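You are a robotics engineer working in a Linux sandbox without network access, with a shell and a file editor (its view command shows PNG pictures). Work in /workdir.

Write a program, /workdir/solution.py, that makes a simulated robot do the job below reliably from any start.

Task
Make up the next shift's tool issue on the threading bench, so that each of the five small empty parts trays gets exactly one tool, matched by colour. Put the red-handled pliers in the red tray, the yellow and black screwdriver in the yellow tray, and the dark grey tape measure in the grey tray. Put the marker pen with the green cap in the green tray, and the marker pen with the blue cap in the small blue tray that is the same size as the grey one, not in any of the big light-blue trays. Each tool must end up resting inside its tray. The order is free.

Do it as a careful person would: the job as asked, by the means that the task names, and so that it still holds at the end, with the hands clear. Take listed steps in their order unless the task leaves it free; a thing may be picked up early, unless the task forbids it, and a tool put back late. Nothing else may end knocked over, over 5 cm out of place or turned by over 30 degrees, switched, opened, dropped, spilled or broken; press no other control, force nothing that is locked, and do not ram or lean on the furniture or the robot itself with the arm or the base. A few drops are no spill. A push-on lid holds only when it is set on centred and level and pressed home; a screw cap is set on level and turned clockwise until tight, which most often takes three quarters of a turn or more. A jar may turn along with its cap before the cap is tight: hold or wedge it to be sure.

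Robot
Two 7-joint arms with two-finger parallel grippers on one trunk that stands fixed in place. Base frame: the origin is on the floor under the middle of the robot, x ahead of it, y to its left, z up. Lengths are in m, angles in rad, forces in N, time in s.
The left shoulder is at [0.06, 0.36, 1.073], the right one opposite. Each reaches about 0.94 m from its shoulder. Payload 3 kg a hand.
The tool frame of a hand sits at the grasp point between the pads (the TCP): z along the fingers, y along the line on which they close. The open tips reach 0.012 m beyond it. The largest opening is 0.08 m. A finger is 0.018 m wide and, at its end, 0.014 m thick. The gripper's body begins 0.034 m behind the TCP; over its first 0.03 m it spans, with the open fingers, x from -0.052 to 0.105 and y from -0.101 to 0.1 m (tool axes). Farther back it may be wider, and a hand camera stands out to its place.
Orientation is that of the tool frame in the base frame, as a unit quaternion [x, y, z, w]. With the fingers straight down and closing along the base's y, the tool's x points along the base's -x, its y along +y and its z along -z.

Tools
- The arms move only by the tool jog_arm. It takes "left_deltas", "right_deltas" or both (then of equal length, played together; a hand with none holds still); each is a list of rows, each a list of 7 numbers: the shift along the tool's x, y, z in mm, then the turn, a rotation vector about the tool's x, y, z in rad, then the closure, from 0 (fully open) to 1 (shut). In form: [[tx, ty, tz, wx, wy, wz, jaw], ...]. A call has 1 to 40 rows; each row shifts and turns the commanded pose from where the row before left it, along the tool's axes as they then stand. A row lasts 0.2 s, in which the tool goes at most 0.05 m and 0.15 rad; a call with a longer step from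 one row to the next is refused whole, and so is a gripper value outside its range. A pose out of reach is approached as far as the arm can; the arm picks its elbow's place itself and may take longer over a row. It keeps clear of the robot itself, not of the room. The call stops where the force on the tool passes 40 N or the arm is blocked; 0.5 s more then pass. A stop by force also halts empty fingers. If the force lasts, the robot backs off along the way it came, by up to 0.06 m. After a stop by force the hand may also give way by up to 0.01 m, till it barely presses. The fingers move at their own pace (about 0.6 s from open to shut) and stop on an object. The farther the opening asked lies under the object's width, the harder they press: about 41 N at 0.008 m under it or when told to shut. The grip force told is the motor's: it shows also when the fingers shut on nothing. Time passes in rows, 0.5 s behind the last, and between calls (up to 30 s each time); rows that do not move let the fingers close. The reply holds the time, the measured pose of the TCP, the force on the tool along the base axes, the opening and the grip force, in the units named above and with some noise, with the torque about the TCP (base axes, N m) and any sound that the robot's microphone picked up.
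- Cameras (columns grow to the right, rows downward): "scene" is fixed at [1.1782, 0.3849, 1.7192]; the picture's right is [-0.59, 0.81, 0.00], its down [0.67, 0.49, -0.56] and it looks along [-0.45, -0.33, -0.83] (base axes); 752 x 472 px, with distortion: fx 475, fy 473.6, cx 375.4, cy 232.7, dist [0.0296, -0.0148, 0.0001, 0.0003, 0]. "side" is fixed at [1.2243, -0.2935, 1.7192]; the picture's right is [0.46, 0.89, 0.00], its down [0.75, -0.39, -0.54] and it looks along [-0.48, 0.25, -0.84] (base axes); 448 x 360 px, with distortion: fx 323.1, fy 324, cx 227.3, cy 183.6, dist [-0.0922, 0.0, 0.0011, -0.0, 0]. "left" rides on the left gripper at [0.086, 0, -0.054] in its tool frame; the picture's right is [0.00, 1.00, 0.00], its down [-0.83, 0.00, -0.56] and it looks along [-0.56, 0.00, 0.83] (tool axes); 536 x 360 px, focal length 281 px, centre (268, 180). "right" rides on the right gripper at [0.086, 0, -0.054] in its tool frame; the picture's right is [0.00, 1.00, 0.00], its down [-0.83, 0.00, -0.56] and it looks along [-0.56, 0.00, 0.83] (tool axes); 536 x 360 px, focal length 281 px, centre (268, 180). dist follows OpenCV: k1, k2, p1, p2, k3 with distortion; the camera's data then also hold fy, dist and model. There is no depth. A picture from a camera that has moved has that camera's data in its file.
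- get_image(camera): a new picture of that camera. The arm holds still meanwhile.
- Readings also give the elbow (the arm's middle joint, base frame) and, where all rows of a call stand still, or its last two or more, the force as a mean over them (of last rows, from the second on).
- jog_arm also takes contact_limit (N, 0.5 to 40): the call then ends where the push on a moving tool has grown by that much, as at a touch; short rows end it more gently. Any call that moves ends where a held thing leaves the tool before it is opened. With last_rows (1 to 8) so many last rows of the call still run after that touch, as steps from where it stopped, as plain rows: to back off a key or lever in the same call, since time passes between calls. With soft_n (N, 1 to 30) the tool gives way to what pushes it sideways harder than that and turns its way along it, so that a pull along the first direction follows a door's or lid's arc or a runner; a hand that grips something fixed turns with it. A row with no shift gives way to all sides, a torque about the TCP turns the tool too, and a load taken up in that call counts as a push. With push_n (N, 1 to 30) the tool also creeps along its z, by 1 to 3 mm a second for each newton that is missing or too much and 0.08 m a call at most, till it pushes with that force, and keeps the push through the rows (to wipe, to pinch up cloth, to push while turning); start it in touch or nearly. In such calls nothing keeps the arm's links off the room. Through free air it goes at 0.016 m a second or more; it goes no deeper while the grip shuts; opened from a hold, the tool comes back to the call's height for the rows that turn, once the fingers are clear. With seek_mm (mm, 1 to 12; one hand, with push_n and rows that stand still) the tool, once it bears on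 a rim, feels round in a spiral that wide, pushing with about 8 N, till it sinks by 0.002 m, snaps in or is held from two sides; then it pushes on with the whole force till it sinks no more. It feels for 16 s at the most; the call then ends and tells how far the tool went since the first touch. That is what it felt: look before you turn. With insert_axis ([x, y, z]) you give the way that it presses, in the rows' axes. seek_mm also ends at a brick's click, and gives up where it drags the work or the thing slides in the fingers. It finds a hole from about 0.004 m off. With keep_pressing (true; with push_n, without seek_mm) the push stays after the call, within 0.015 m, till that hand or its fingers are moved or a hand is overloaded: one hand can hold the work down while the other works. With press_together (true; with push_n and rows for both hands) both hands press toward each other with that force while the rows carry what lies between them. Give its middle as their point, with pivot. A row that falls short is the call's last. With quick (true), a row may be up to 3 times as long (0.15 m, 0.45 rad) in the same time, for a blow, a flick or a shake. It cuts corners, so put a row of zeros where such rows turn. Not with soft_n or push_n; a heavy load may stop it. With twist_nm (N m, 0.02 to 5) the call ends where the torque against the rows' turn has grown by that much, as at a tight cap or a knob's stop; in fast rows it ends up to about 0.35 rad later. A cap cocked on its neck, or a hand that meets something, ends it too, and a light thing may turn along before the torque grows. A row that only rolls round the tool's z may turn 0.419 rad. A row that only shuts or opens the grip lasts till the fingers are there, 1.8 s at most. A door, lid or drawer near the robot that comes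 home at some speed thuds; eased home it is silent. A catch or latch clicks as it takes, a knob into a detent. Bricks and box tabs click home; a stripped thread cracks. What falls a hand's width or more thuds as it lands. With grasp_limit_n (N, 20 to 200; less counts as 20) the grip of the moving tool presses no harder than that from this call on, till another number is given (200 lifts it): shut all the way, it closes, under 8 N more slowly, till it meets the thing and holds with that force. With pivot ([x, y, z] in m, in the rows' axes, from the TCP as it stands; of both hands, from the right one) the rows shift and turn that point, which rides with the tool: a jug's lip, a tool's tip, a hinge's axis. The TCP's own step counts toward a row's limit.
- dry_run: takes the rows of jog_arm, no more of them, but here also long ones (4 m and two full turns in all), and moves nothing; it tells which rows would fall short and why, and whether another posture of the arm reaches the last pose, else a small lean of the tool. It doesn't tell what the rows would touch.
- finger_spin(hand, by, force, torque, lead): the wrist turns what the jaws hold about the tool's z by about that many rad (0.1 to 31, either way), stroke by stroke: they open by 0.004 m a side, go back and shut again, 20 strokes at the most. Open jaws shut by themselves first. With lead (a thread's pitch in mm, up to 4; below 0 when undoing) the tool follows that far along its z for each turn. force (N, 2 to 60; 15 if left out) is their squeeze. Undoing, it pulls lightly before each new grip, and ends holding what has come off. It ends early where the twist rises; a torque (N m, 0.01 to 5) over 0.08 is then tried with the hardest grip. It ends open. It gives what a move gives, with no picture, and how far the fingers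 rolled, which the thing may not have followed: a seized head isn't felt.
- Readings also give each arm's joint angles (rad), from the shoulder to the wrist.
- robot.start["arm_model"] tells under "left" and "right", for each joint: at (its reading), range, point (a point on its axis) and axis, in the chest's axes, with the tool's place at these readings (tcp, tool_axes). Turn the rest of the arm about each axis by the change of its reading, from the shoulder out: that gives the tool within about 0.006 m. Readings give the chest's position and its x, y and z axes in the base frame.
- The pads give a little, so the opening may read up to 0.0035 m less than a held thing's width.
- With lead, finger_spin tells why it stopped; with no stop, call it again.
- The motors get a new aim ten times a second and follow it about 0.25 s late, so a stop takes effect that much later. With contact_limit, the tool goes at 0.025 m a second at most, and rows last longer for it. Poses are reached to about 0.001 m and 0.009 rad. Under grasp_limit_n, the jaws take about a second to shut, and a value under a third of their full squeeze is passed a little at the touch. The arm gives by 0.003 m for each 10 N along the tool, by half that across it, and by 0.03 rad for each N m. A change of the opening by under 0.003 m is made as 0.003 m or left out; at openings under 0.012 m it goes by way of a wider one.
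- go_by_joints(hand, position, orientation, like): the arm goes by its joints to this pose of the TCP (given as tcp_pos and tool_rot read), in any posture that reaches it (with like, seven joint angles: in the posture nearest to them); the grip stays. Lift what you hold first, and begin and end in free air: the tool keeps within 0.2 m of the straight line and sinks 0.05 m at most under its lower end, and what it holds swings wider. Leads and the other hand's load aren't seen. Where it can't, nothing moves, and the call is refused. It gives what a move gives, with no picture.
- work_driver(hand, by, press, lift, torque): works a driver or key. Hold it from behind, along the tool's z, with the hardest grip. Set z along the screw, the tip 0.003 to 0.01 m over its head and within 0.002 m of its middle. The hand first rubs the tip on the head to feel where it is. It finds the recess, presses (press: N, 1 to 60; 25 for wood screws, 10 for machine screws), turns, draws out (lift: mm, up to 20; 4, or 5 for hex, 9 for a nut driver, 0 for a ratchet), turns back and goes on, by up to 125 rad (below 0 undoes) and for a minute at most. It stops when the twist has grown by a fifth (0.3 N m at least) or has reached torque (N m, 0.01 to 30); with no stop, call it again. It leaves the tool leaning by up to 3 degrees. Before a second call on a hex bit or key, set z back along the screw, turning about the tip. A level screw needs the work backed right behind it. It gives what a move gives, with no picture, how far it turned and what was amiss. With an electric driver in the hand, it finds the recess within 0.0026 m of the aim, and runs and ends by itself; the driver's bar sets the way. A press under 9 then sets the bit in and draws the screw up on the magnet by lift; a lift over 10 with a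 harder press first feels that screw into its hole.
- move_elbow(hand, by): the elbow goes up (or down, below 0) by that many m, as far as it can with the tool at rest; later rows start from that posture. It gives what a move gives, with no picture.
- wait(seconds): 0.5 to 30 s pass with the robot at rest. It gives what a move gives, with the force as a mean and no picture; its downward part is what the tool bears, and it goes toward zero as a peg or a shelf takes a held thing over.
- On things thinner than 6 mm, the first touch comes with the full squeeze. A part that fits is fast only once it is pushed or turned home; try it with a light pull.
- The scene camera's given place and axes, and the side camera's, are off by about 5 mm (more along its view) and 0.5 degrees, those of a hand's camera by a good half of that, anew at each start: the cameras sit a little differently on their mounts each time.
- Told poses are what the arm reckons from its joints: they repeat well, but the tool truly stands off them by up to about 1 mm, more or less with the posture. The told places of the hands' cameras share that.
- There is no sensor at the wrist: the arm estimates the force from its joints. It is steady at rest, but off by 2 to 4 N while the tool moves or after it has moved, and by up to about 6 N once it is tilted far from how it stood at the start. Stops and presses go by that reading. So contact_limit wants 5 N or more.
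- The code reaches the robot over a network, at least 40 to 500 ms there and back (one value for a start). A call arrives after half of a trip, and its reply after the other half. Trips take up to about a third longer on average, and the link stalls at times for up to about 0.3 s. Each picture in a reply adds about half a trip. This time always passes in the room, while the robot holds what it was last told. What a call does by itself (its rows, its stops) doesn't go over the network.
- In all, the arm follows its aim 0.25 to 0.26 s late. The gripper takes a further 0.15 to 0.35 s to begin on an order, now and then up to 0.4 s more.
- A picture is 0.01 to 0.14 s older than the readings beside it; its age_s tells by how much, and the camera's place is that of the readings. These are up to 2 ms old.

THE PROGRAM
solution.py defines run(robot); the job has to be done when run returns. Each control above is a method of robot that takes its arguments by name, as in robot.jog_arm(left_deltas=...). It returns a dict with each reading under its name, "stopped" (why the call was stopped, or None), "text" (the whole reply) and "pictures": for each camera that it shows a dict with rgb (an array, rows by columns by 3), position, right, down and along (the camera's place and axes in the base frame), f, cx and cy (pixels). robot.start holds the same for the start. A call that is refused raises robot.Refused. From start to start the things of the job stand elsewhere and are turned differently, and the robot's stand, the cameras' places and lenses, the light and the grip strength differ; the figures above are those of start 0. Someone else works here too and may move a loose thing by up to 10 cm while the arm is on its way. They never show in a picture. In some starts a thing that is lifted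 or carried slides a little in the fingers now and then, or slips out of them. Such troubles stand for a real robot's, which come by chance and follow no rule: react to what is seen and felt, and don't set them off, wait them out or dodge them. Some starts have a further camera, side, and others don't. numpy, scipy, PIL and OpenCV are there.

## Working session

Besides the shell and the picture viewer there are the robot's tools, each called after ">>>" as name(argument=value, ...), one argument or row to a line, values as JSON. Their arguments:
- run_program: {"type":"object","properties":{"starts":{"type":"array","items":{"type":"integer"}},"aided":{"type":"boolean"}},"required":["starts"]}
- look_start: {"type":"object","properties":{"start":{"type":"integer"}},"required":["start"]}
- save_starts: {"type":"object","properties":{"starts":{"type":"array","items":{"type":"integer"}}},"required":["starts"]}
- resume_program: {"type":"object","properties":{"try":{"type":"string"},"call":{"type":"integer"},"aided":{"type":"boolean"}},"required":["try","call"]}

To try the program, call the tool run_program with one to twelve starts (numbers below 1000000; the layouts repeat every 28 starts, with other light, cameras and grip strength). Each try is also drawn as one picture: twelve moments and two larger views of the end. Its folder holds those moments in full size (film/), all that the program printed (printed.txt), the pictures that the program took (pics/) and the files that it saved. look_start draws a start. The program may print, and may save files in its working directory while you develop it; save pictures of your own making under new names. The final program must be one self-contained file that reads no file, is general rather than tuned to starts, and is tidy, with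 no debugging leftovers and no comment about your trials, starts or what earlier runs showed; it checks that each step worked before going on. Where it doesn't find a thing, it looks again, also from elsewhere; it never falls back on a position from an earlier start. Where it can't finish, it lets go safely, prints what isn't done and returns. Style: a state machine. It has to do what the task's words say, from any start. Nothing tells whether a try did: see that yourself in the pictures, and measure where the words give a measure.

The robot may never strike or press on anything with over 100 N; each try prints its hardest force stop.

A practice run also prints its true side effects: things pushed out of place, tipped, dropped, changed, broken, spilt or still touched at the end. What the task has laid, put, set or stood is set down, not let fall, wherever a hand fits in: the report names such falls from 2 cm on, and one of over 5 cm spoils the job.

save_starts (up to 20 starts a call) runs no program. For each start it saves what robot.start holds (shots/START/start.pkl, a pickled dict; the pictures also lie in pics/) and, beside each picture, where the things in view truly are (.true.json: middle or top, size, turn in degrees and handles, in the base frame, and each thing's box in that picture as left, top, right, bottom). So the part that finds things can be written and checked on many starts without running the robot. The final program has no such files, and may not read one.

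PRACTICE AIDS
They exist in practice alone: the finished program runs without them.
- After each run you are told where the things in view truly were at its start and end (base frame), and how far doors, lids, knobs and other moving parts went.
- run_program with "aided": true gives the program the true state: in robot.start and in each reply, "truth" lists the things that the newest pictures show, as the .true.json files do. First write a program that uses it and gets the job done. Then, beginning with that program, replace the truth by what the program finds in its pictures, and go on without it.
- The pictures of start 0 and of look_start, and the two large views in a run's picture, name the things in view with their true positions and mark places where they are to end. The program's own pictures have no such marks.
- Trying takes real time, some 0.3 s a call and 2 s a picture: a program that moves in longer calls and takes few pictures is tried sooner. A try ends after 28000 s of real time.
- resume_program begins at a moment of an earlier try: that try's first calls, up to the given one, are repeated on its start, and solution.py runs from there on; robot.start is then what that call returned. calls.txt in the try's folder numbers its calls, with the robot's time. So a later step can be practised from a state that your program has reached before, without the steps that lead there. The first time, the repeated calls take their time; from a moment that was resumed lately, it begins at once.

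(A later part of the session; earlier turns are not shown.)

```bash
cd /workdir; cat dev/p1_base.py
```

```text
"""Lays five hand tools into the parts trays of their colours.

The hand cameras are first calibrated on the texture of the bench. Trays and tools are then
found by matching simple solid models to the pictures. For each tool a grip and a set-down are
planned together, against the arm's reach and a height map of the bench, and carried out with a
fresh look before each descent. The state machine is the class Job at the end of the file.
"""
import copy
import itertools
import math
from collections import Counter
from dataclasses import dataclass
from enum import Enum, auto

import cv2
import numpy as np
from scipy.optimize import least_squares
from scipy.spatial.transform import Rotation

BENCH_HEIGHT = 0.75        # first guess; the calibration measures it
BENCH_X = (0.61, 1.025)    # its near and far edge


# ---------------------------------------------------------------- rigid motions

def frame(position=(0.0, 0.0, 0.0), yaw=0.0, pitch=0.0, roll=0.0):
    """4 x 4 poses from positions and angles, which broadcast against each other."""
    values = np.stack(np.broadcast_arrays(*np.moveaxis(np.asarray(position, float), -1, 0),
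                                          yaw, pitch, roll), -1)
    poses = np.zeros(values.shape[:-1] + (4, 4))
    turns = Rotation.from_euler("ZYX", values[..., 3:].reshape(-1, 3)).as_matrix()
    poses[..., :3, :3] = turns.reshape(values.shape[:-1] + (3, 3))
    poses[..., :3, 3] = values[..., :3]
    poses[..., 3, 3] = 1.0
    return poses


def motion(step):
    """The pose of a shift and a rotation vector, given as six numbers."""
    pose = frame(step[:3])
    pose[:3, :3] = Rotation.from_rotvec(step[3:6]).as_matrix()
    return pose


def step_between(start, end):
    """The shift and rotation vector, in the axes of start, that lead to end."""
    change = np.linalg.inv(start) @ end
    return np.r_[change[:3, 3], Rotation.from_matrix(change[:3, :3]).as_rotvec()]


def placed(pose, points):
    return points @ np.swapaxes(pose[..., :3, :3], -1, -2) + pose[..., None, :3, 3]


def raised(pose, height):
    result = pose.copy()
    result[..., 2, 3] += height
    return result


def apart(first, second):
    return np.linalg.norm(first[..., :3, 3] - second[..., :3, 3], axis=-1)


def wrapped(angle):
    return (angle + math.pi) % (2 * math.pi) - math.pi


def ramp(value, zero, one):
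    return np.clip((value - zero) / (one - zero), 0, 1)


def corner_distance(first, second):
    """Signed distance from a corner, given the signed distances from its two faces."""
    return (np.hypot(np.maximum(first, 0), np.maximum(second, 0))
            + np.minimum(np.maximum(first, second), 0))


def lattice(xs, ys, zs):
    return np.stack(np.meshgrid(xs, ys, zs, indexing="ij"), -1)


DOWN = frame(pitch=math.pi)    # fingers straight down, camera on the robot's side


# ---------------------------------------------------------------- models of the things

def rod(*stations, height=None):
    """Corner points of a round bar through (x, y, radius) stations."""
    angles = np.linspace(0, 2 * math.pi, 16, endpoint=False)
    return np.array([(x, y + r * math.cos(a), (height or r) * math.sin(a))
                     for x, y, r in stations for a in angles])


def slab(outline, *heights):
    return np.array([(x, y, z) for x, y in outline for z in heights])


def dotted(corners, spacing):
    """Points along the line through these corners, at most this far apart."""
    corners = np.asarray(corners, float)
    legs = [np.linspace(start, end, math.ceil(np.linalg.norm(end - start) / spacing), False)
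            for start, end in zip(corners, corners[1:])]
    return np.vstack([*legs, corners[-1]])


def arc(radius, start=0.0, end=2 * math.pi, count=24):
    angles = np.linspace(start, end, count)
    return radius * np.c_[np.cos(angles), np.sin(angles)]


def turned(parts, **angles):
    return [(material, placed(frame(**angles), points)) for material, points in parts]


def rounded_box(half, radius):
    signs = ((1, 1), (-1, 1), (-1, -1), (1, -1))
    return np.vstack([(np.asarray(half) - radius) * sign
                      + arc(radius, i * math.pi / 2, (i + 1) * math.pi / 2, 5)
                      for i, sign in enumerate(signs)])


class Shape:
    """A thing as convex parts, each a material and its corner points; x runs along the thing.

    rest is the height of the origin over the support, face that of the surface seen from above.
    """
    CORNER = 0.0      # radius of the footprint's corners
    rarity = 0.0      # how much better than a usual shape this one has to match a picture

    def __init__(self, parts, rest, face, symmetric):
        self.parts, self.rest, self.face, self.symmetric = parts, rest, face, symmetric
        self.points = np.vstack([points for _, points in parts])
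        self.half = np.abs(self.points[:, :2]).max(0)
        self.top = self.points[:, 2].max()

    def beside(self, points, half=None):
        """Level distance of points, given in the thing's axes, from its footprint."""
        beyond = np.abs(points[..., :2]) - (self.half if half is None else half) + self.CORNER
        return corner_distance(beyond[..., 0], beyond[..., 1]) - self.CORNER

    def distance(self, points):
        return corner_distance(self.beside(points), points[..., 2] - self.top)


class ToolShape(Shape):
    """A tool, with the ways to handle it.

    grips: (place along x, width, cost) of where the fingers may close; it balances at the best.
    turns: (angle, cost) of how the hand may be turned to it; at 0 the camera is over its -x end.
    bite: how far under its origin the fingertips reach at best and at least.
    poise: the cost of setting it down aslant.
    crown: the x and z of the spot by which it is dragged.
    rolls: whether it is the same from all sides of its x axis.
    squeezed: its shape once it is gripped.
    leaning: its shapes when it leans on something, rolled about its x axis.
    """
    LEAST_EDGES = 0.8

    def __init__(self, parts, rest, face, grips, bite, poise, crown,
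                 turns=((0.0, 0.0), (math.pi, 0.0)), rolls=False, symmetric=False):
        super().__init__(parts, rest, face, symmetric)
        self.grips, self.turns, self.bite, self.poise = np.array(grips), turns, bite, poise
        self.crown, self.rolls = np.array([[crown[0], 0.0, crown[1]]]), rolls
        self.balance = np.array([[self.grips[self.grips[:, 2].argmin(), 0], 0.0, 0.0]])
        self.squeezed, self.leaning = self, []
        corners = cv2.convexHull(self.points[:, :2].astype(np.float32))
        corners = cv2.approxPolyDP(corners, 0.0005, True)[:, 0]
        self.outline = slab(dotted([*corners, corners[0]], 0.02)[1:], 0.0)


class TrayShape(Shape):
    LEAST_EDGES = 0.55
    FLOOR = 0.004     # thickness of the floor
    FLARE = 0.004     # how far a wall leans out from the floor to the rim
    CORNER = 0.02

    def __init__(self, colour, half, height):
        half = np.array(half)
        self.floor = half - 0.008
        mouth = slab(rounded_box(self.floor + self.FLARE, 0.024), height)
        lip = slab(rounded_box(half + 0.005, 0.024), height - 0.009, height)
        body = np.vstack([slab(rounded_box(half - 0.004, 0.022), 0.0),
                          slab(rounded_box(half, 0.022), height - 0.009)])
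        super().__init__([(colour, body), (colour, lip), ("plain", mouth)], 0.0, height, True)
        self.half = half + 0.002
        self.outline = slab(rounded_box(self.half, self.CORNER), 0.0)
        self.sections = [    # through the walls: height, outer side, inner side
            (z, slab(rounded_box(half + (0.005 if z > height - 0.01 else -0.001), 0.024), z),
             slab(rounded_box(self.floor + self.FLARE * z / height, 0.024), z))
            for z in np.arange(height, 0.006, -0.003)]

    def room(self, points):
        """Distance of points, given in the tray's axes, from the floor's edge; below 0 outside."""
        return -self.beside(points, self.floor)

    def inside(self, points):
        """Distance of points from the inner side of the walls; below 0 outside."""
        return self.room(points) + self.FLARE * ramp(points[..., 2], 0, self.top)

    def distance(self, points):
        """Distance of points from the walls."""
        level = np.maximum(self.inside(points), self.beside(points))
        return corner_distance(level, points[..., 2] - self.top)

    def is_pierced_by(self, line):
        depths = self.inside(line[line[:, 2] < self.top])
        return depths.min(initial=0) < -0.004 and depths.max(initial=0) > 0.004


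def pliers(spread):
    """The pliers with their halves turned apart by this angle."""
    jaw = slab([(0.032, 0.0), (0.032, 0.009), (0.037, 0.012), (0.071, 0.012), (0.0865, 0.006),
                (0.0865, 0.0)], -0.005, 0.005) * (1, -1, 1)
    line = [(-0.0865, 0.0205, 0.0055), (-0.055, 0.0215, 0.0065), (-0.025, 0.0195, 0.0066),
            (0.0, 0.0155, 0.0068), (0.0145, 0.0125, 0.0078)]
    half = [("red", rod(*line[i:i + 2])) for i in range(len(line) - 1)]
    half += [("steel", jaw), ("steel", rod((0.0145, 0.012, 0.0053), (0.034, 0.005, 0.0053)))]
    swing = frame((0.043, 0, 0), -spread / 2) @ frame((-0.043, 0, 0))
    parts = [(material, placed(swing, points) * (1, side, 1))
             for material, points in half for side in (1, -1)]
    grips = [(place, width + (0.052 - place) * spread, cost) for place, width, cost in (
        (0.005, 0.048, 0.0), (-0.002, 0.049, 0.3), (-0.01, 0.051, 1.0), (-0.02, 0.053, 2.5),
        (-0.044, 0.055, 5.0))]
    shape = ToolShape(parts, 0.008, 0.009, grips, bite=(0.0055, 0.002), poise=6.0,
                      crown=(0.041, 0.005), turns=((0.0, 4.0), (math.pi, 0.0)))
    if spread:
        shape.squeezed = pliers(0.0)
    by_head = [(0.034, 0.02, 0.0), (0.05, 0.02, 1.0), (0.068, 0.02, 4.0)]
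    shape.leaning = [ToolShape(turned(parts, roll=roll), 0.008, 0.009, by_head, bite=(0.008, 0.002),
                               poise=6.0, crown=(0.041, 0.009), rolls=True)
                     for roll in (-1.05, -0.6, 0.6, 1.05, math.pi / 2)]
    return shape


def screwdriver():
    parts = [("yellow", rod((-0.0715, 0, 0.006), (-0.066, 0, 0.0112), (-0.057, 0, 0.0115))),
             ("dark", rod((-0.057, 0, 0.0115), (-0.035, 0, 0.011), (-0.016, 0, 0.0092))),
             ("yellow", rod((-0.016, 0, 0.0092), (-0.002, 0, 0.0095), (0.002, 0, 0.007))),
             ("plain", rod((0.002, 0, 0.002), (0.066, 0, 0.002), (0.0715, 0, 0.001)))]
    grips = [(-0.058, 0.023, 1.0), (-0.048, 0.023, 0.3), (-0.038, 0.022, 0.0),
             (-0.026, 0.021, 0.3), (-0.012, 0.019, 1.0)]
    return ToolShape(parts, 0.011, 0.012, grips, bite=(0.008, 0.003), poise=4.0,
                     crown=(-0.045, 0.011), rolls=True)


def marker(colour):
    parts = [(colour, rod((-0.0675, 0, 0.0075), (-0.0595, 0, 0.008))),
             ("white", rod((-0.0595, 0, 0.0082), (0.0185, 0, 0.0082))),
             (colour, rod((0.0205, 0, 0.0092), (0.064, 0, 0.0088), (0.0675, 0, 0.007)))]
    grips = [(-0.052, 0.017, 1.6), (-0.04, 0.017, 0.8), (-0.025, 0.017, 0.3), (-0.01, 0.017, 0.0),
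             (0.005, 0.017, 0.0), (0.035, 0.019, 1.0), (0.052, 0.019, 2.0)]
    return ToolShape(parts, 0.009, 0.010, grips, bite=(0.0065, 0.003), poise=4.0,
                     crown=(0.0, 0.008), rolls=True)


def tape_measure():
    """The tape measure on its flat edge, on its side, and where its round edge comes to rest."""
    arch = np.vstack([arc(0.0335, 0, math.pi, 16),
                      [(-0.0335, -0.029), (-0.029, -0.033), (0.029, -0.033), (0.0335, -0.029)]])
    parts = [("brown", slab(arch, -0.016, 0.016))]
    parts += [("disc", slab(arc(0.0265), side * 0.016, side * 0.0185)) for side in (1, -1)]
    lying = ToolShape(parts, 0.0175, 0.033, [(0.0, 0.067, 0.0)], bite=(0.008, -0.006), poise=20.0,
                      crown=(0.0, 0.017), turns=[(i * math.pi / 2, i % 2) for i in range(4)])
    standing = [ToolShape(turned(parts, pitch=angle, roll=math.pi / 2), 0.033, 0.052,
                          [(0.0, 0.033, 0.0)], bite=(0.002, -0.022), poise=400.0,
                          crown=(0.0, 0.0335), symmetric=not angle) for angle in (0.0, 1.76, 2.7)]
    for shape in standing[1:]:
        shape.rarity = 0.1
    return [standing[0], lying, *standing[1:]]


TRAYS = {"red tray": TrayShape("red", (0.095, 0.06), 0.04),
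         "yellow tray": TrayShape("yellow", (0.095, 0.06), 0.04),
         "green tray": TrayShape("green", (0.095, 0.07), 0.05),
         "grey tray": TrayShape("grey", (0.095, 0.07), 0.05),
         "blue tray": TrayShape("blue", (0.095, 0.07), 0.05)}
TOOLS = {"tape measure": tape_measure(), "blue marker": [marker("blue")],
         "green marker": [marker("green")], "screwdriver": [screwdriver()],
         "pliers": [pliers(spread) for spread in (0.0, 0.1, 0.2, 0.3, 0.4, 0.5)]}
TRAY_OF = {"tape measure": "grey tray", "blue marker": "blue tray", "green marker": "green tray",
           "screwdriver": "yellow tray", "pliers": "red tray"}


@dataclass
class Thing:
    """A model at a pose, with how well its colours and edges agree with the pictures (0 to 1)."""
    shape: Shape
    pose: np.ndarray
    colour: float = 0.0
    edges: float = 0.0

    @property
    def merit(self):
        return self.colour + self.edges - self.shape.rarity

    @property
    def credible(self):
        return self.colour > 0.35 and self.edges > self.shape.LEAST_EDGES and self.merit > 1.3

    def local(self, points):
        return (points - self.pose[:3, 3]) @ self.pose[:3, :3]

    def outline(self):
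        return placed(self.pose, self.shape.outline)


# ---------------------------------------------------------------- the gripper's solid

MAX_OPENING = 0.08
TIP = 0.012        # how far the fingertips reach beyond the TCP
FINGER = np.array([(x, y, z) for x in (-0.0095, 0.0, 0.0095) for y, z in dotted([
    (0.0, -0.005), (0.0, TIP), (0.014, TIP), (0.014, -0.005), (0.0205, -0.015), (0.025, -0.025),
    (0.0265, -0.034)], 0.006)] + [(x, 0.0, -0.034) for x in (-0.0095, 0.0095)])
PALM = np.vstack([
    slab(dotted([(-0.02, 0.1), (0.02, 0.1), (0.02, -0.1), (-0.02, -0.1), (-0.02, 0.1)], 0.006),
         -0.0345),
    slab(dotted([(-0.052, -0.1), (-0.052, 0.1)], 0.007), -0.045),
    slab(dotted([(0.035, 0.025), (0.105, 0.025), (0.105, -0.025), (0.035, -0.025)], 0.007), -0.05)])


def finger_points(opening, side):
    return (FINGER + np.multiply.outer(opening, [[0.0, 0.5, 0.0]])) * (1, side, 1)


def hand_points(*openings):
    """Points under the hand, in its axes, with fingers at each opening (or array of such)."""
    palm = np.broadcast_to(PALM, np.shape(openings[0]) + PALM.shape)
    fingers = [finger_points(opening, side) for opening in openings for side in (1, -1)]
    return np.concatenate([*fingers, palm], -2)
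```

```bash
cd /workdir; cat dev/p2_vision.py
```

```text
# ---------------------------------------------------------------- pictures

BENCH_LEVEL = 98    # the brightness of the bench top that the material maps expect


def convex(pixels):
    return cv2.convexHull(np.clip(pixels, -4000, 4000).astype(np.float32))[:, 0]


def fill(image, polygon, value):
    cv2.fillConvexPoly(image, np.round(polygon * 16).astype(np.int32), value, cv2.LINE_8, 4)


def disc(radius):
    return cv2.getStructuringElement(cv2.MORPH_ELLIPSE, (2 * radius + 1,) * 2)


def sample(image, pixels):
    return cv2.remap(image, pixels.astype(np.float32), None, cv2.INTER_LINEAR)


def material_maps(image):
    """How much each pixel of a white-balanced picture looks like each material."""
    hue, saturation, value = cv2.split(cv2.cvtColor(image, cv2.COLOR_RGB2HSV))
    chroma = saturation * value
    red, green, blue = cv2.split(np.log(cv2.GaussianBlur(image, (0, 0), 1.0) + 8))

    def tint(centre, half):
        return ramp(np.abs((hue - centre + 180) % 360 - 180), half + 12, half)

    vivid = ramp(saturation, 0.15, 0.27) * ramp(chroma, 12, 24)
    neutral = ramp(saturation, 0.28, 0.14)
    maps = {
        "red": tint(0, 13) * vivid,
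        "green": tint(130, 32) * vivid,
        "blue": tint(212, 30) * vivid,
        "yellow": tint(55, 15) * np.maximum(ramp(chroma, 45, 70),
                                            ramp(chroma, 10, 25) * ramp(value, 180, 220)),
        "brown": (ramp(red - blue, 0.06, 0.14) * ramp(red - green, 0.02, 0.07)
                  * ramp(saturation, 0.6, 0.45) * ramp(value, 205, 165)),
        "white": neutral * ramp(value, 100, 170),
        "grey": neutral * ramp(value, 85, 155),
        "steel": ramp(saturation, 0.36, 0.2),
        "dark": ramp(value, 190, 135) * ramp(saturation, 0.65, 0.45),
    }
    maps["disc"] = neutral * (1 - maps["brown"])
    return {name: likeness.astype(np.float32) for name, likeness in maps.items()}


class View:
    """A picture as a pinhole camera sees it.

    clear marks the pixels that show the room, walls the height at which they meet a tray's wall.
    """

    def __init__(self, picture, bench, gains=None):
        self.focal = np.array([picture["f"], picture.get("fy", picture["f"])])
        self.centre = np.array([picture["cx"], picture["cy"]]) - 0.5
        axes = np.array([picture["right"], picture["down"], picture["along"]]).T
        self.told = frame(picture["position"])
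        self.told[:3, :3] = Rotation.from_matrix(axes).as_matrix()
        self.pose = self.told
        image = np.ascontiguousarray(picture["rgb"])
        if "dist" in picture:
            lens = np.diag([*self.focal, 1.0])
            lens[:2, 2] = self.centre
            image = cv2.undistort(image, lens, np.array(picture["dist"], float))
        image = cv2.GaussianBlur(image.astype(np.float32), (0, 0), 0.7)
        self.clear = np.pad(np.ones(np.subtract(image.shape[:2], 4), np.float32), 2)
        self.walls = np.zeros_like(self.clear)
        self.gains = self.white_balance(image, bench) if gains is None else gains
        self.image = image * self.gains
        self.materials = material_maps(self.image)

    def white_balance(self, image, bench):
        """Channel gains that make the bench top neutral and about equally bright in all views."""
        spots = lattice(np.arange(0.63, 1.0, 0.01), np.arange(-0.55, 0.55, 0.01), [bench])[:, :, 0]
        colours = sample(image, self.project(spots)).reshape(-1, 3)
        top = colours.max(1)
        dull = colours[(top > 25) & (top < 190) & (np.ptp(colours, axis=1) < 0.3 * top)]
        if len(dull) < 50:
            return np.ones(3, np.float32)
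        levels = dull.mean(1, keepdims=True)
        exposure = max(BENCH_LEVEL / np.median(levels), 0.85)    # clipped whites are to stay bright
        return (exposure / np.median(dull / levels, axis=0)).astype(np.float32)

    def correct(self, mount):
        self.pose = self.told @ motion(mount)

    def local(self, points):
        return (points - self.pose[:3, 3]) @ self.pose[:3, :3]

    def project(self, points):
        local = self.local(points)
        return local[..., :2] / np.maximum(local[..., 2:], 0.01) * self.focal + self.centre

    def ground(self, pixels, height):
        """Where the rays of these pixels meet a level plane."""
        rays = np.c_[(pixels - self.centre) / self.focal, np.ones(len(pixels))]
        rays = rays @ self.pose[:3, :3].T
        return self.pose[:3, 3] + rays * ((height - self.pose[2, 3]) / rays[:, 2:])

    def shows(self, pixels, heights):
        """Whether these pixels can show something that lies at these heights."""
        return (sample(self.clear, pixels) > 0.9) & (sample(self.walls, pixels) < heights)

    def hide(self, points):
        """Marks the pixels of a convex solid as not clear."""
        covered = np.zeros(self.clear.shape, np.uint8)
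        fill(covered, convex(self.project(points)), 1)
        self.clear = self.clear * (1 - cv2.dilate(covered, disc(4)))

    def add_walls(self, tray):
        for height, *sides in tray.shape.sections:
            sides = [placed(tray.pose, side) for side in sides]
            if self.local(sides[0])[:, 2].min() > 0.01:
                ring = np.zeros_like(self.walls)
                for side, value in zip(sides, (tray.pose[2, 3] + height, 0)):
                    fill(ring, convex(self.project(side)), value)
                self.walls = np.maximum(self.walls, ring)

    def hide_fingers(self, tool, opening):
        for side in (1, -1):
            points = finger_points(opening, side)
            self.hide(placed(tool, points[FINGER[:, 2] > -0.006]))
            self.hide(placed(tool, points[FINGER[:, 2] < 0] * (1.25, 1, 1)))

    def silhouettes(self, shape, pose):
        """(material, corner points, their pixels) round each part, from the farthest part on."""
        found = []
        for material, points in shape.parts:
            world = placed(pose, points)
            pixels = self.project(world)
            if self.local(world)[:, 2].min() > 0.01:
                ring = cv2.convexHull(pixels.astype(np.float32), returnPoints=False)[:, 0]
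                distance = np.linalg.norm(world.mean(0) - self.pose[:3, 3])
                found.append((distance, material, points[ring], pixels[ring]))
        return [entry[1:] for entry in sorted(found, key=lambda entry: -entry[0])]


# ---------------------------------------------------------------- camera calibration

PATCH = 12    # half the side of a matched patch, in mm


def bench_texture(view, grid):
    """The bench top as seen from straight above, without shading, and where that is usable."""
    pixels = view.project(grid)
    image = sample(view.image, pixels)
    usable = view.shows(pixels, grid[..., 2]) & (np.ptp(image, axis=2) < 0.25 * image.max(2) + 8)
    grey = np.log(image.mean(2) + 10)
    texture = cv2.GaussianBlur(grey, (0, 0), 1.0) - cv2.GaussianBlur(grey, (0, 0), 6)
    return texture, cv2.erode(usable.astype(np.uint8), np.ones((2 * PATCH + 1,) * 2, np.uint8))


def matching_spots(first, second, reach):
    """Rows of (row, column, row shift, column shift) of patches found in both textures."""
    border = PATCH + reach
    shared = np.pad((first[1] & second[1])[border:-border, border:-border], border)
    corners = cv2.goodFeaturesToTrack(first[0], 60, 0.003, PATCH, mask=shared, blockSize=7)
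    spots = []
    for column, row in [] if corners is None else corners[:, 0].astype(int):
        patch, window = (texture[row - half:row + half + 1, column - half:column + half + 1]
                         for texture, half in ((first[0], PATCH), (second[0], border)))
        match = cv2.matchTemplate(window, patch, cv2.TM_CCOEFF_NORMED)
        _, peak, _, (u, v) = cv2.minMaxLoc(match)
        if peak > 0.8 and 0 < u < 2 * reach and 0 < v < 2 * reach:
            fine = [0.5 * (a - b) / min(a + b - 2 * peak, -1e-6) for a, b in
                    (match[[v - 1, v + 1], u], match[v, [u - 1, u + 1]])]
            spots.append((row, column, v - reach + fine[0], u - reach + fine[1]))
    return np.array(spots).reshape(-1, 4)


def calibrate(views, side):
    """The error of a hand camera's mount and the bench's height that make its views agree.

    Returns None where the views share too little of the bench.
    """
    unknown = np.r_[np.zeros(6), BENCH_HEIGHT]
    xs, ys = np.arange(0.615, 1.0, 0.001), np.arange(-0.3, 0.3, 0.001) + 0.3 * side
    pairs = []

    def misfit(values):
        for view in views:
            view.correct(values)
        gaps = [(a.ground(in_a, values[6]) - b.ground(in_b, values[6]))[:, :2].ravel() / 0.0007
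                for a, in_a, b, in_b in pairs]
        return np.concatenate([values[:3] / 0.003, values[3:6] / 0.006, *gaps])

    for reach, loss in ((16, "soft_l1"), (5, "cauchy")):
        misfit(unknown)
        grid = lattice(xs, ys, [unknown[6]])[:, :, 0]
        textures = [bench_texture(view, grid) for view in views]
        pairs = []
        for i, j in zip(*np.triu_indices(len(views), 1)):
            spots = matching_spots(textures[i], textures[j], reach)
            here = grid[spots[:, 0].astype(int), spots[:, 1].astype(int)]
            there = here + np.c_[spots[:, 2:] * 0.001, np.zeros(len(spots))]
            pairs.append((views[i], views[i].project(here), views[j], views[j].project(there)))
        if sum(len(pair[1]) for pair in pairs) < 40:
            return None
        unknown = least_squares(misfit, unknown, loss=loss, x_scale=0.003).x
    return (unknown[:6], unknown[6]) if np.median(np.abs(misfit(unknown))) < 1.5 else None


def bench_end(view, side, bench):
    """The y of the bench's end on one side: the first edge that crosses its whole depth."""
    ys = side * np.arange(0.5, 0.74, 0.002)
    grid = lattice(np.arange(0.64, 1.0, 0.005), ys, [bench])[:, :, 0]
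    image = np.log(sample(view.image, view.project(grid)) + 20)
    steps = np.percentile(np.abs(image[:, 3:] - image[:, :-3]).max(2), 35, axis=0)
    return ys[1 + np.argmax(steps > 0.5 * steps.max())]


# ---------------------------------------------------------------- finding things

CELL = 0.003        # size of a cell of the top-down search
ON_BENCH = np.array([0.02, 0.02, 0.0003, 0.002, 0.002, 0.2])     # freedom of a pose in a fit
NEARLY_KNOWN = np.array([0.002, 0.002, 0.0003, 0.002, 0.002, 0.02])
PROPPED = np.array([0.02, 0.02, 0.01, 0.3, 0.2, 0.2])
IN_HAND = np.array([0.006, 0.001, 0.0015, 0.03, 0.12, 0.03])


def colour_agreement(shape, pose, views):
    """How well each part shows its material, and its surroundings don't."""
    sums = {}
    for view in views:
        labels, heights = np.zeros(view.clear.shape, np.uint8), np.zeros_like(view.walls)
        names = list(view.materials)
        for material, points, pixels in view.silhouettes(shape, pose):
            if material in names:
                fill(labels, pixels, names.index(material) + 1)
                fill(heights, pixels, placed(pose, points)[:, 2].mean() + 0.004)
        width = 0.005 * view.focal[0] / max(apart(pose, view.pose), 0.1)
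        margin = np.ones((2 * round(width) + 1,) * 2, np.uint8)
        border = cv2.dilate(labels, margin) * (labels == 0)
        shown = (view.clear > 0) & (view.walls < cv2.dilate(heights, margin))
        for label in np.unique(labels[labels > 0]):
            likeness = view.materials[names[label - 1]]
            zones = [(zone == label) & shown for zone in (labels, border)]
            total = np.array([(likeness[zone].sum(), zone.sum()) for zone in zones])
            sums[label] = sums.get(label, 0) + total
    rates = [inner[0] / inner[1] - 0.5 * outer[0] / max(outer[1], 1)
             for inner, outer in sums.values() if inner[1] > 30]
    return math.exp(np.log(np.maximum(rates, 0.02)).mean()) if rates else 0.0


def outline_samples(shape, pose, view):
    """Points along the model's visible edges: (in the model, outward normals, materials)."""
    parts = view.silhouettes(shape, pose)
    sides = []
    for _, _, pixels in parts:
        along = np.roll(pixels, -1, 0) - pixels
        length = np.maximum(np.linalg.norm(along, axis=1), 1e-6)
        sides.append((length, np.c_[along[:, 1], -along[:, 0]] / length[:, None]))
    spacing = max(3.0, sum(min(length.sum(), 3000) for length, _ in sides) / 500)
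    found = [(np.zeros((0, 3)), np.zeros((0, 2)), np.zeros(0, str))]
    for i, ((material, points, _), (length, normals)) in enumerate(zip(parts, sides)):
        ends = np.cumsum(length)
        marks = np.arange(spacing / 2, ends[-1], max(spacing, ends[-1] / 600))
        k = np.searchsorted(ends, marks)
        if not len(k):
            continue
        share = ((ends[k] - marks) / length[k])[:, None]
        spots = points[k] * share + np.roll(points, -1, 0)[k] * (1 - share)
        world = placed(pose, spots)
        pixels = view.project(world)
        keep = view.shows(pixels[None], world[:, 2] + 0.004)[0]
        for j, (other, _, corners) in enumerate(parts):
            if j > i or (j < i and other == material):
                beyond = (pixels + normals[k])[:, None] - corners
                keep &= (beyond * sides[j][1]).sum(2).max(1) > 0
        found.append((spots[keep], normals[k][keep], np.full(keep.sum(), material)))
    return [np.concatenate(column) for column in zip(*found)]


def edge_profiles(shape, pose, view, offsets):
    """Across each outline sample, the contrast at these pixel offsets, the same weighted by the
    materials on both sides, and how the sample moves across the edge with the pose."""
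    points, normals, materials = outline_samples(shape, pose, view)
    if not len(points):
        return np.zeros((0, len(offsets))), np.zeros((0, len(offsets))), np.zeros((0, 6))
    world = placed(pose, points)
    pixels = view.project(world)

    def across(shift):
        return pixels[:, None] + (offsets + shift)[:, None] * normals[:, None]

    inner, outer = sample(view.image, across(-1)), sample(view.image, across(1))
    contrast = np.linalg.norm(inner - outer, axis=2) / ((inner + outer).mean(2) / 2 + 60)
    for shift in (-2, 2):
        contrast *= view.shows(across(shift), world[:, 2:] + 0.008)
    strength = contrast.copy()
    for material in set(materials) & set(view.materials):
        rows, likeness = materials == material, view.materials[material]
        strength[rows] *= ((0.3 + 0.7 * sample(likeness, across(-2.5)[rows]))
                           * (1 - 0.4 * sample(likeness, across(2.5)[rows])))
    slopes = [((view.project(placed(pose @ motion(1e-4 * unit), points)) - pixels) * normals).sum(1)
              for unit in np.eye(6)]
    return contrast, strength, np.transpose(slopes) / 1e-4


def fit(shape, guess, views, freedom=ON_BENCH, reaches=(10, 5, 3), pivot=(0.0, 0.0, 0.0)):
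    """Moves a model from a guess until its outline lies on the edges in the views.

    freedom tells how far it is likely to shift along and turn about its axes, at the pivot.
    """
    lever = np.eye(6)
    lever[:3, 3:] = np.cross(np.eye(3), pivot)
    pose, weight = guess, np.linalg.inv(lever @ np.diag(freedom ** 2) @ lever.T)
    for reach in (*reaches, None):
        span = reach or 1.5
        offsets = np.arange(-span, span + 0.1, 0.5)
        contrast, strength, slopes = (np.concatenate(column) for column in zip(
            *[edge_profiles(shape, pose, view, offsets) for view in views]))
        if len(slopes) < 25:
            return Thing(shape, pose)
        if reach is None:
            edges = ramp(contrast.max(1), 0.04, 0.1).mean()
            return Thing(shape, pose, colour_agreement(shape, pose, views), float(edges))
        so_far, step = step_between(guess, pose), np.zeros(6)
        for blur in np.linspace(0.7, 0.35, 8) * reach:
            miss = offsets - (slopes @ step)[:, None]
            pull = strength ** 3 * np.exp(-0.5 * (miss / blur) ** 2)
            target = (pull @ offsets) / (pull.sum(1) + 1e-12)
            trust = pull.max(1) / (pull.max(1) + 0.08 ** 3)
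            trust *= 30 / len(trust) / (blur ** 2 + (target - slopes @ step) ** 2)
            step = np.linalg.solve(slopes.T @ (trust[:, None] * slopes) + weight,
                                   slopes.T @ (trust * target) - weight @ so_far)
        pose = pose @ motion(step)


def top_view_kernels(shape, yaw):
    """For each material, the weights that rate a place by its colours from straight above."""
    size = 2 * math.ceil(np.linalg.norm(shape.points[:, :2], axis=1).max() / CELL) + 7
    labels = np.zeros((3 * size,) * 2, np.uint8)
    names = sorted({material for material, _ in shape.parts} - {"plain", "disc"})
    for material, points in sorted(shape.parts, key=lambda part: part[1][:, 2].max()):
        if material != "plain":
            cells = placed(frame(yaw=yaw), points)[:, 1::-1] * 3 / CELL + 3 * size // 2
            fill(labels, convex(cells), names.index(material) + 1 if material in names else 255)
    border = cv2.dilate(labels * (labels < 255), disc(6)) * (labels == 0)
    kernels = {}
    for label, name in enumerate(names, 1):
        inner, outer = labels == label, border == label
        weights = (inner / inner.sum() - 0.5 * outer / outer.sum()).astype(np.float32)
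        kernels[name] = weights.reshape(size, 3, size, 3).sum((1, 3))
    return kernels


def likely_poses(shape, views, bench, ends, count):
    """The level poses on the bench at which the colours seen from above best suit a model."""
    xs, ys = (np.arange(low - 0.05, high + 0.05, CELL) for low, high in (BENCH_X, ends))
    grid = lattice(xs, ys, [bench + shape.face])[:, :, 0]
    seen = []
    for view in views:
        pixels = view.project(grid)
        nearness = np.linalg.norm(view.local(grid), axis=2).astype(np.float32) ** -6
        seen.append((view, pixels, view.shows(pixels, grid[..., 2] + 0.004) * nearness))
    cover = np.maximum(sum(weight for _, _, weight in seen), 1e-3)
    maps = {name: sum(sample(view.materials[name], pixels) * weight / cover
                      for view, pixels, weight in seen) for name in top_view_kernels(shape, 0.0)}
    yaws = np.radians(np.arange(0, 180 if shape.symmetric else 360, 6))
    scores = []
    for yaw in yaws:
        rates = [cv2.filter2D(maps[name], -1, kernel, borderType=cv2.BORDER_CONSTANT)
                 for name, kernel in top_view_kernels(shape, yaw).items()]
        scores.append(np.maximum(rates, 0.02).prod(0) ** (1 / len(rates)))
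    scores = np.array(scores) * np.outer((xs > BENCH_X[0]) & (xs < BENCH_X[1]),
                                         (ys > ends[0]) & (ys < ends[1]))
    poses = []
    while len(poses) < count and scores.max() > 0.2:
        turn, row, column = np.unravel_index(scores.argmax(), scores.shape)
        poses.append(frame((xs[row], ys[column], bench + shape.rest), yaws[turn]))
        scores[np.arange(turn - 4, turn + 5) % len(yaws),
               max(row - 8, 0):row + 9, max(column - 8, 0):column + 9] = 0
    return poses


def best_of(things):
    return max(things, key=lambda thing: thing.merit, default=None)


def refit(thing, views, freedom=ON_BENCH):
    """The best of the fits that begin at a thing's pose and a little to each side of it."""
    shifts = ((0, 0, 0), (0.007, 0, 0), (-0.007, 0, 0), (0, 0.007, 0), (0, -0.007, 0))
    fits = [fit(thing.shape, thing.pose @ frame(shift), views, freedom) for shift in shifts]
    return max(fits, key=lambda found: found.merit - 4 * apart(found.pose, thing.pose))
```

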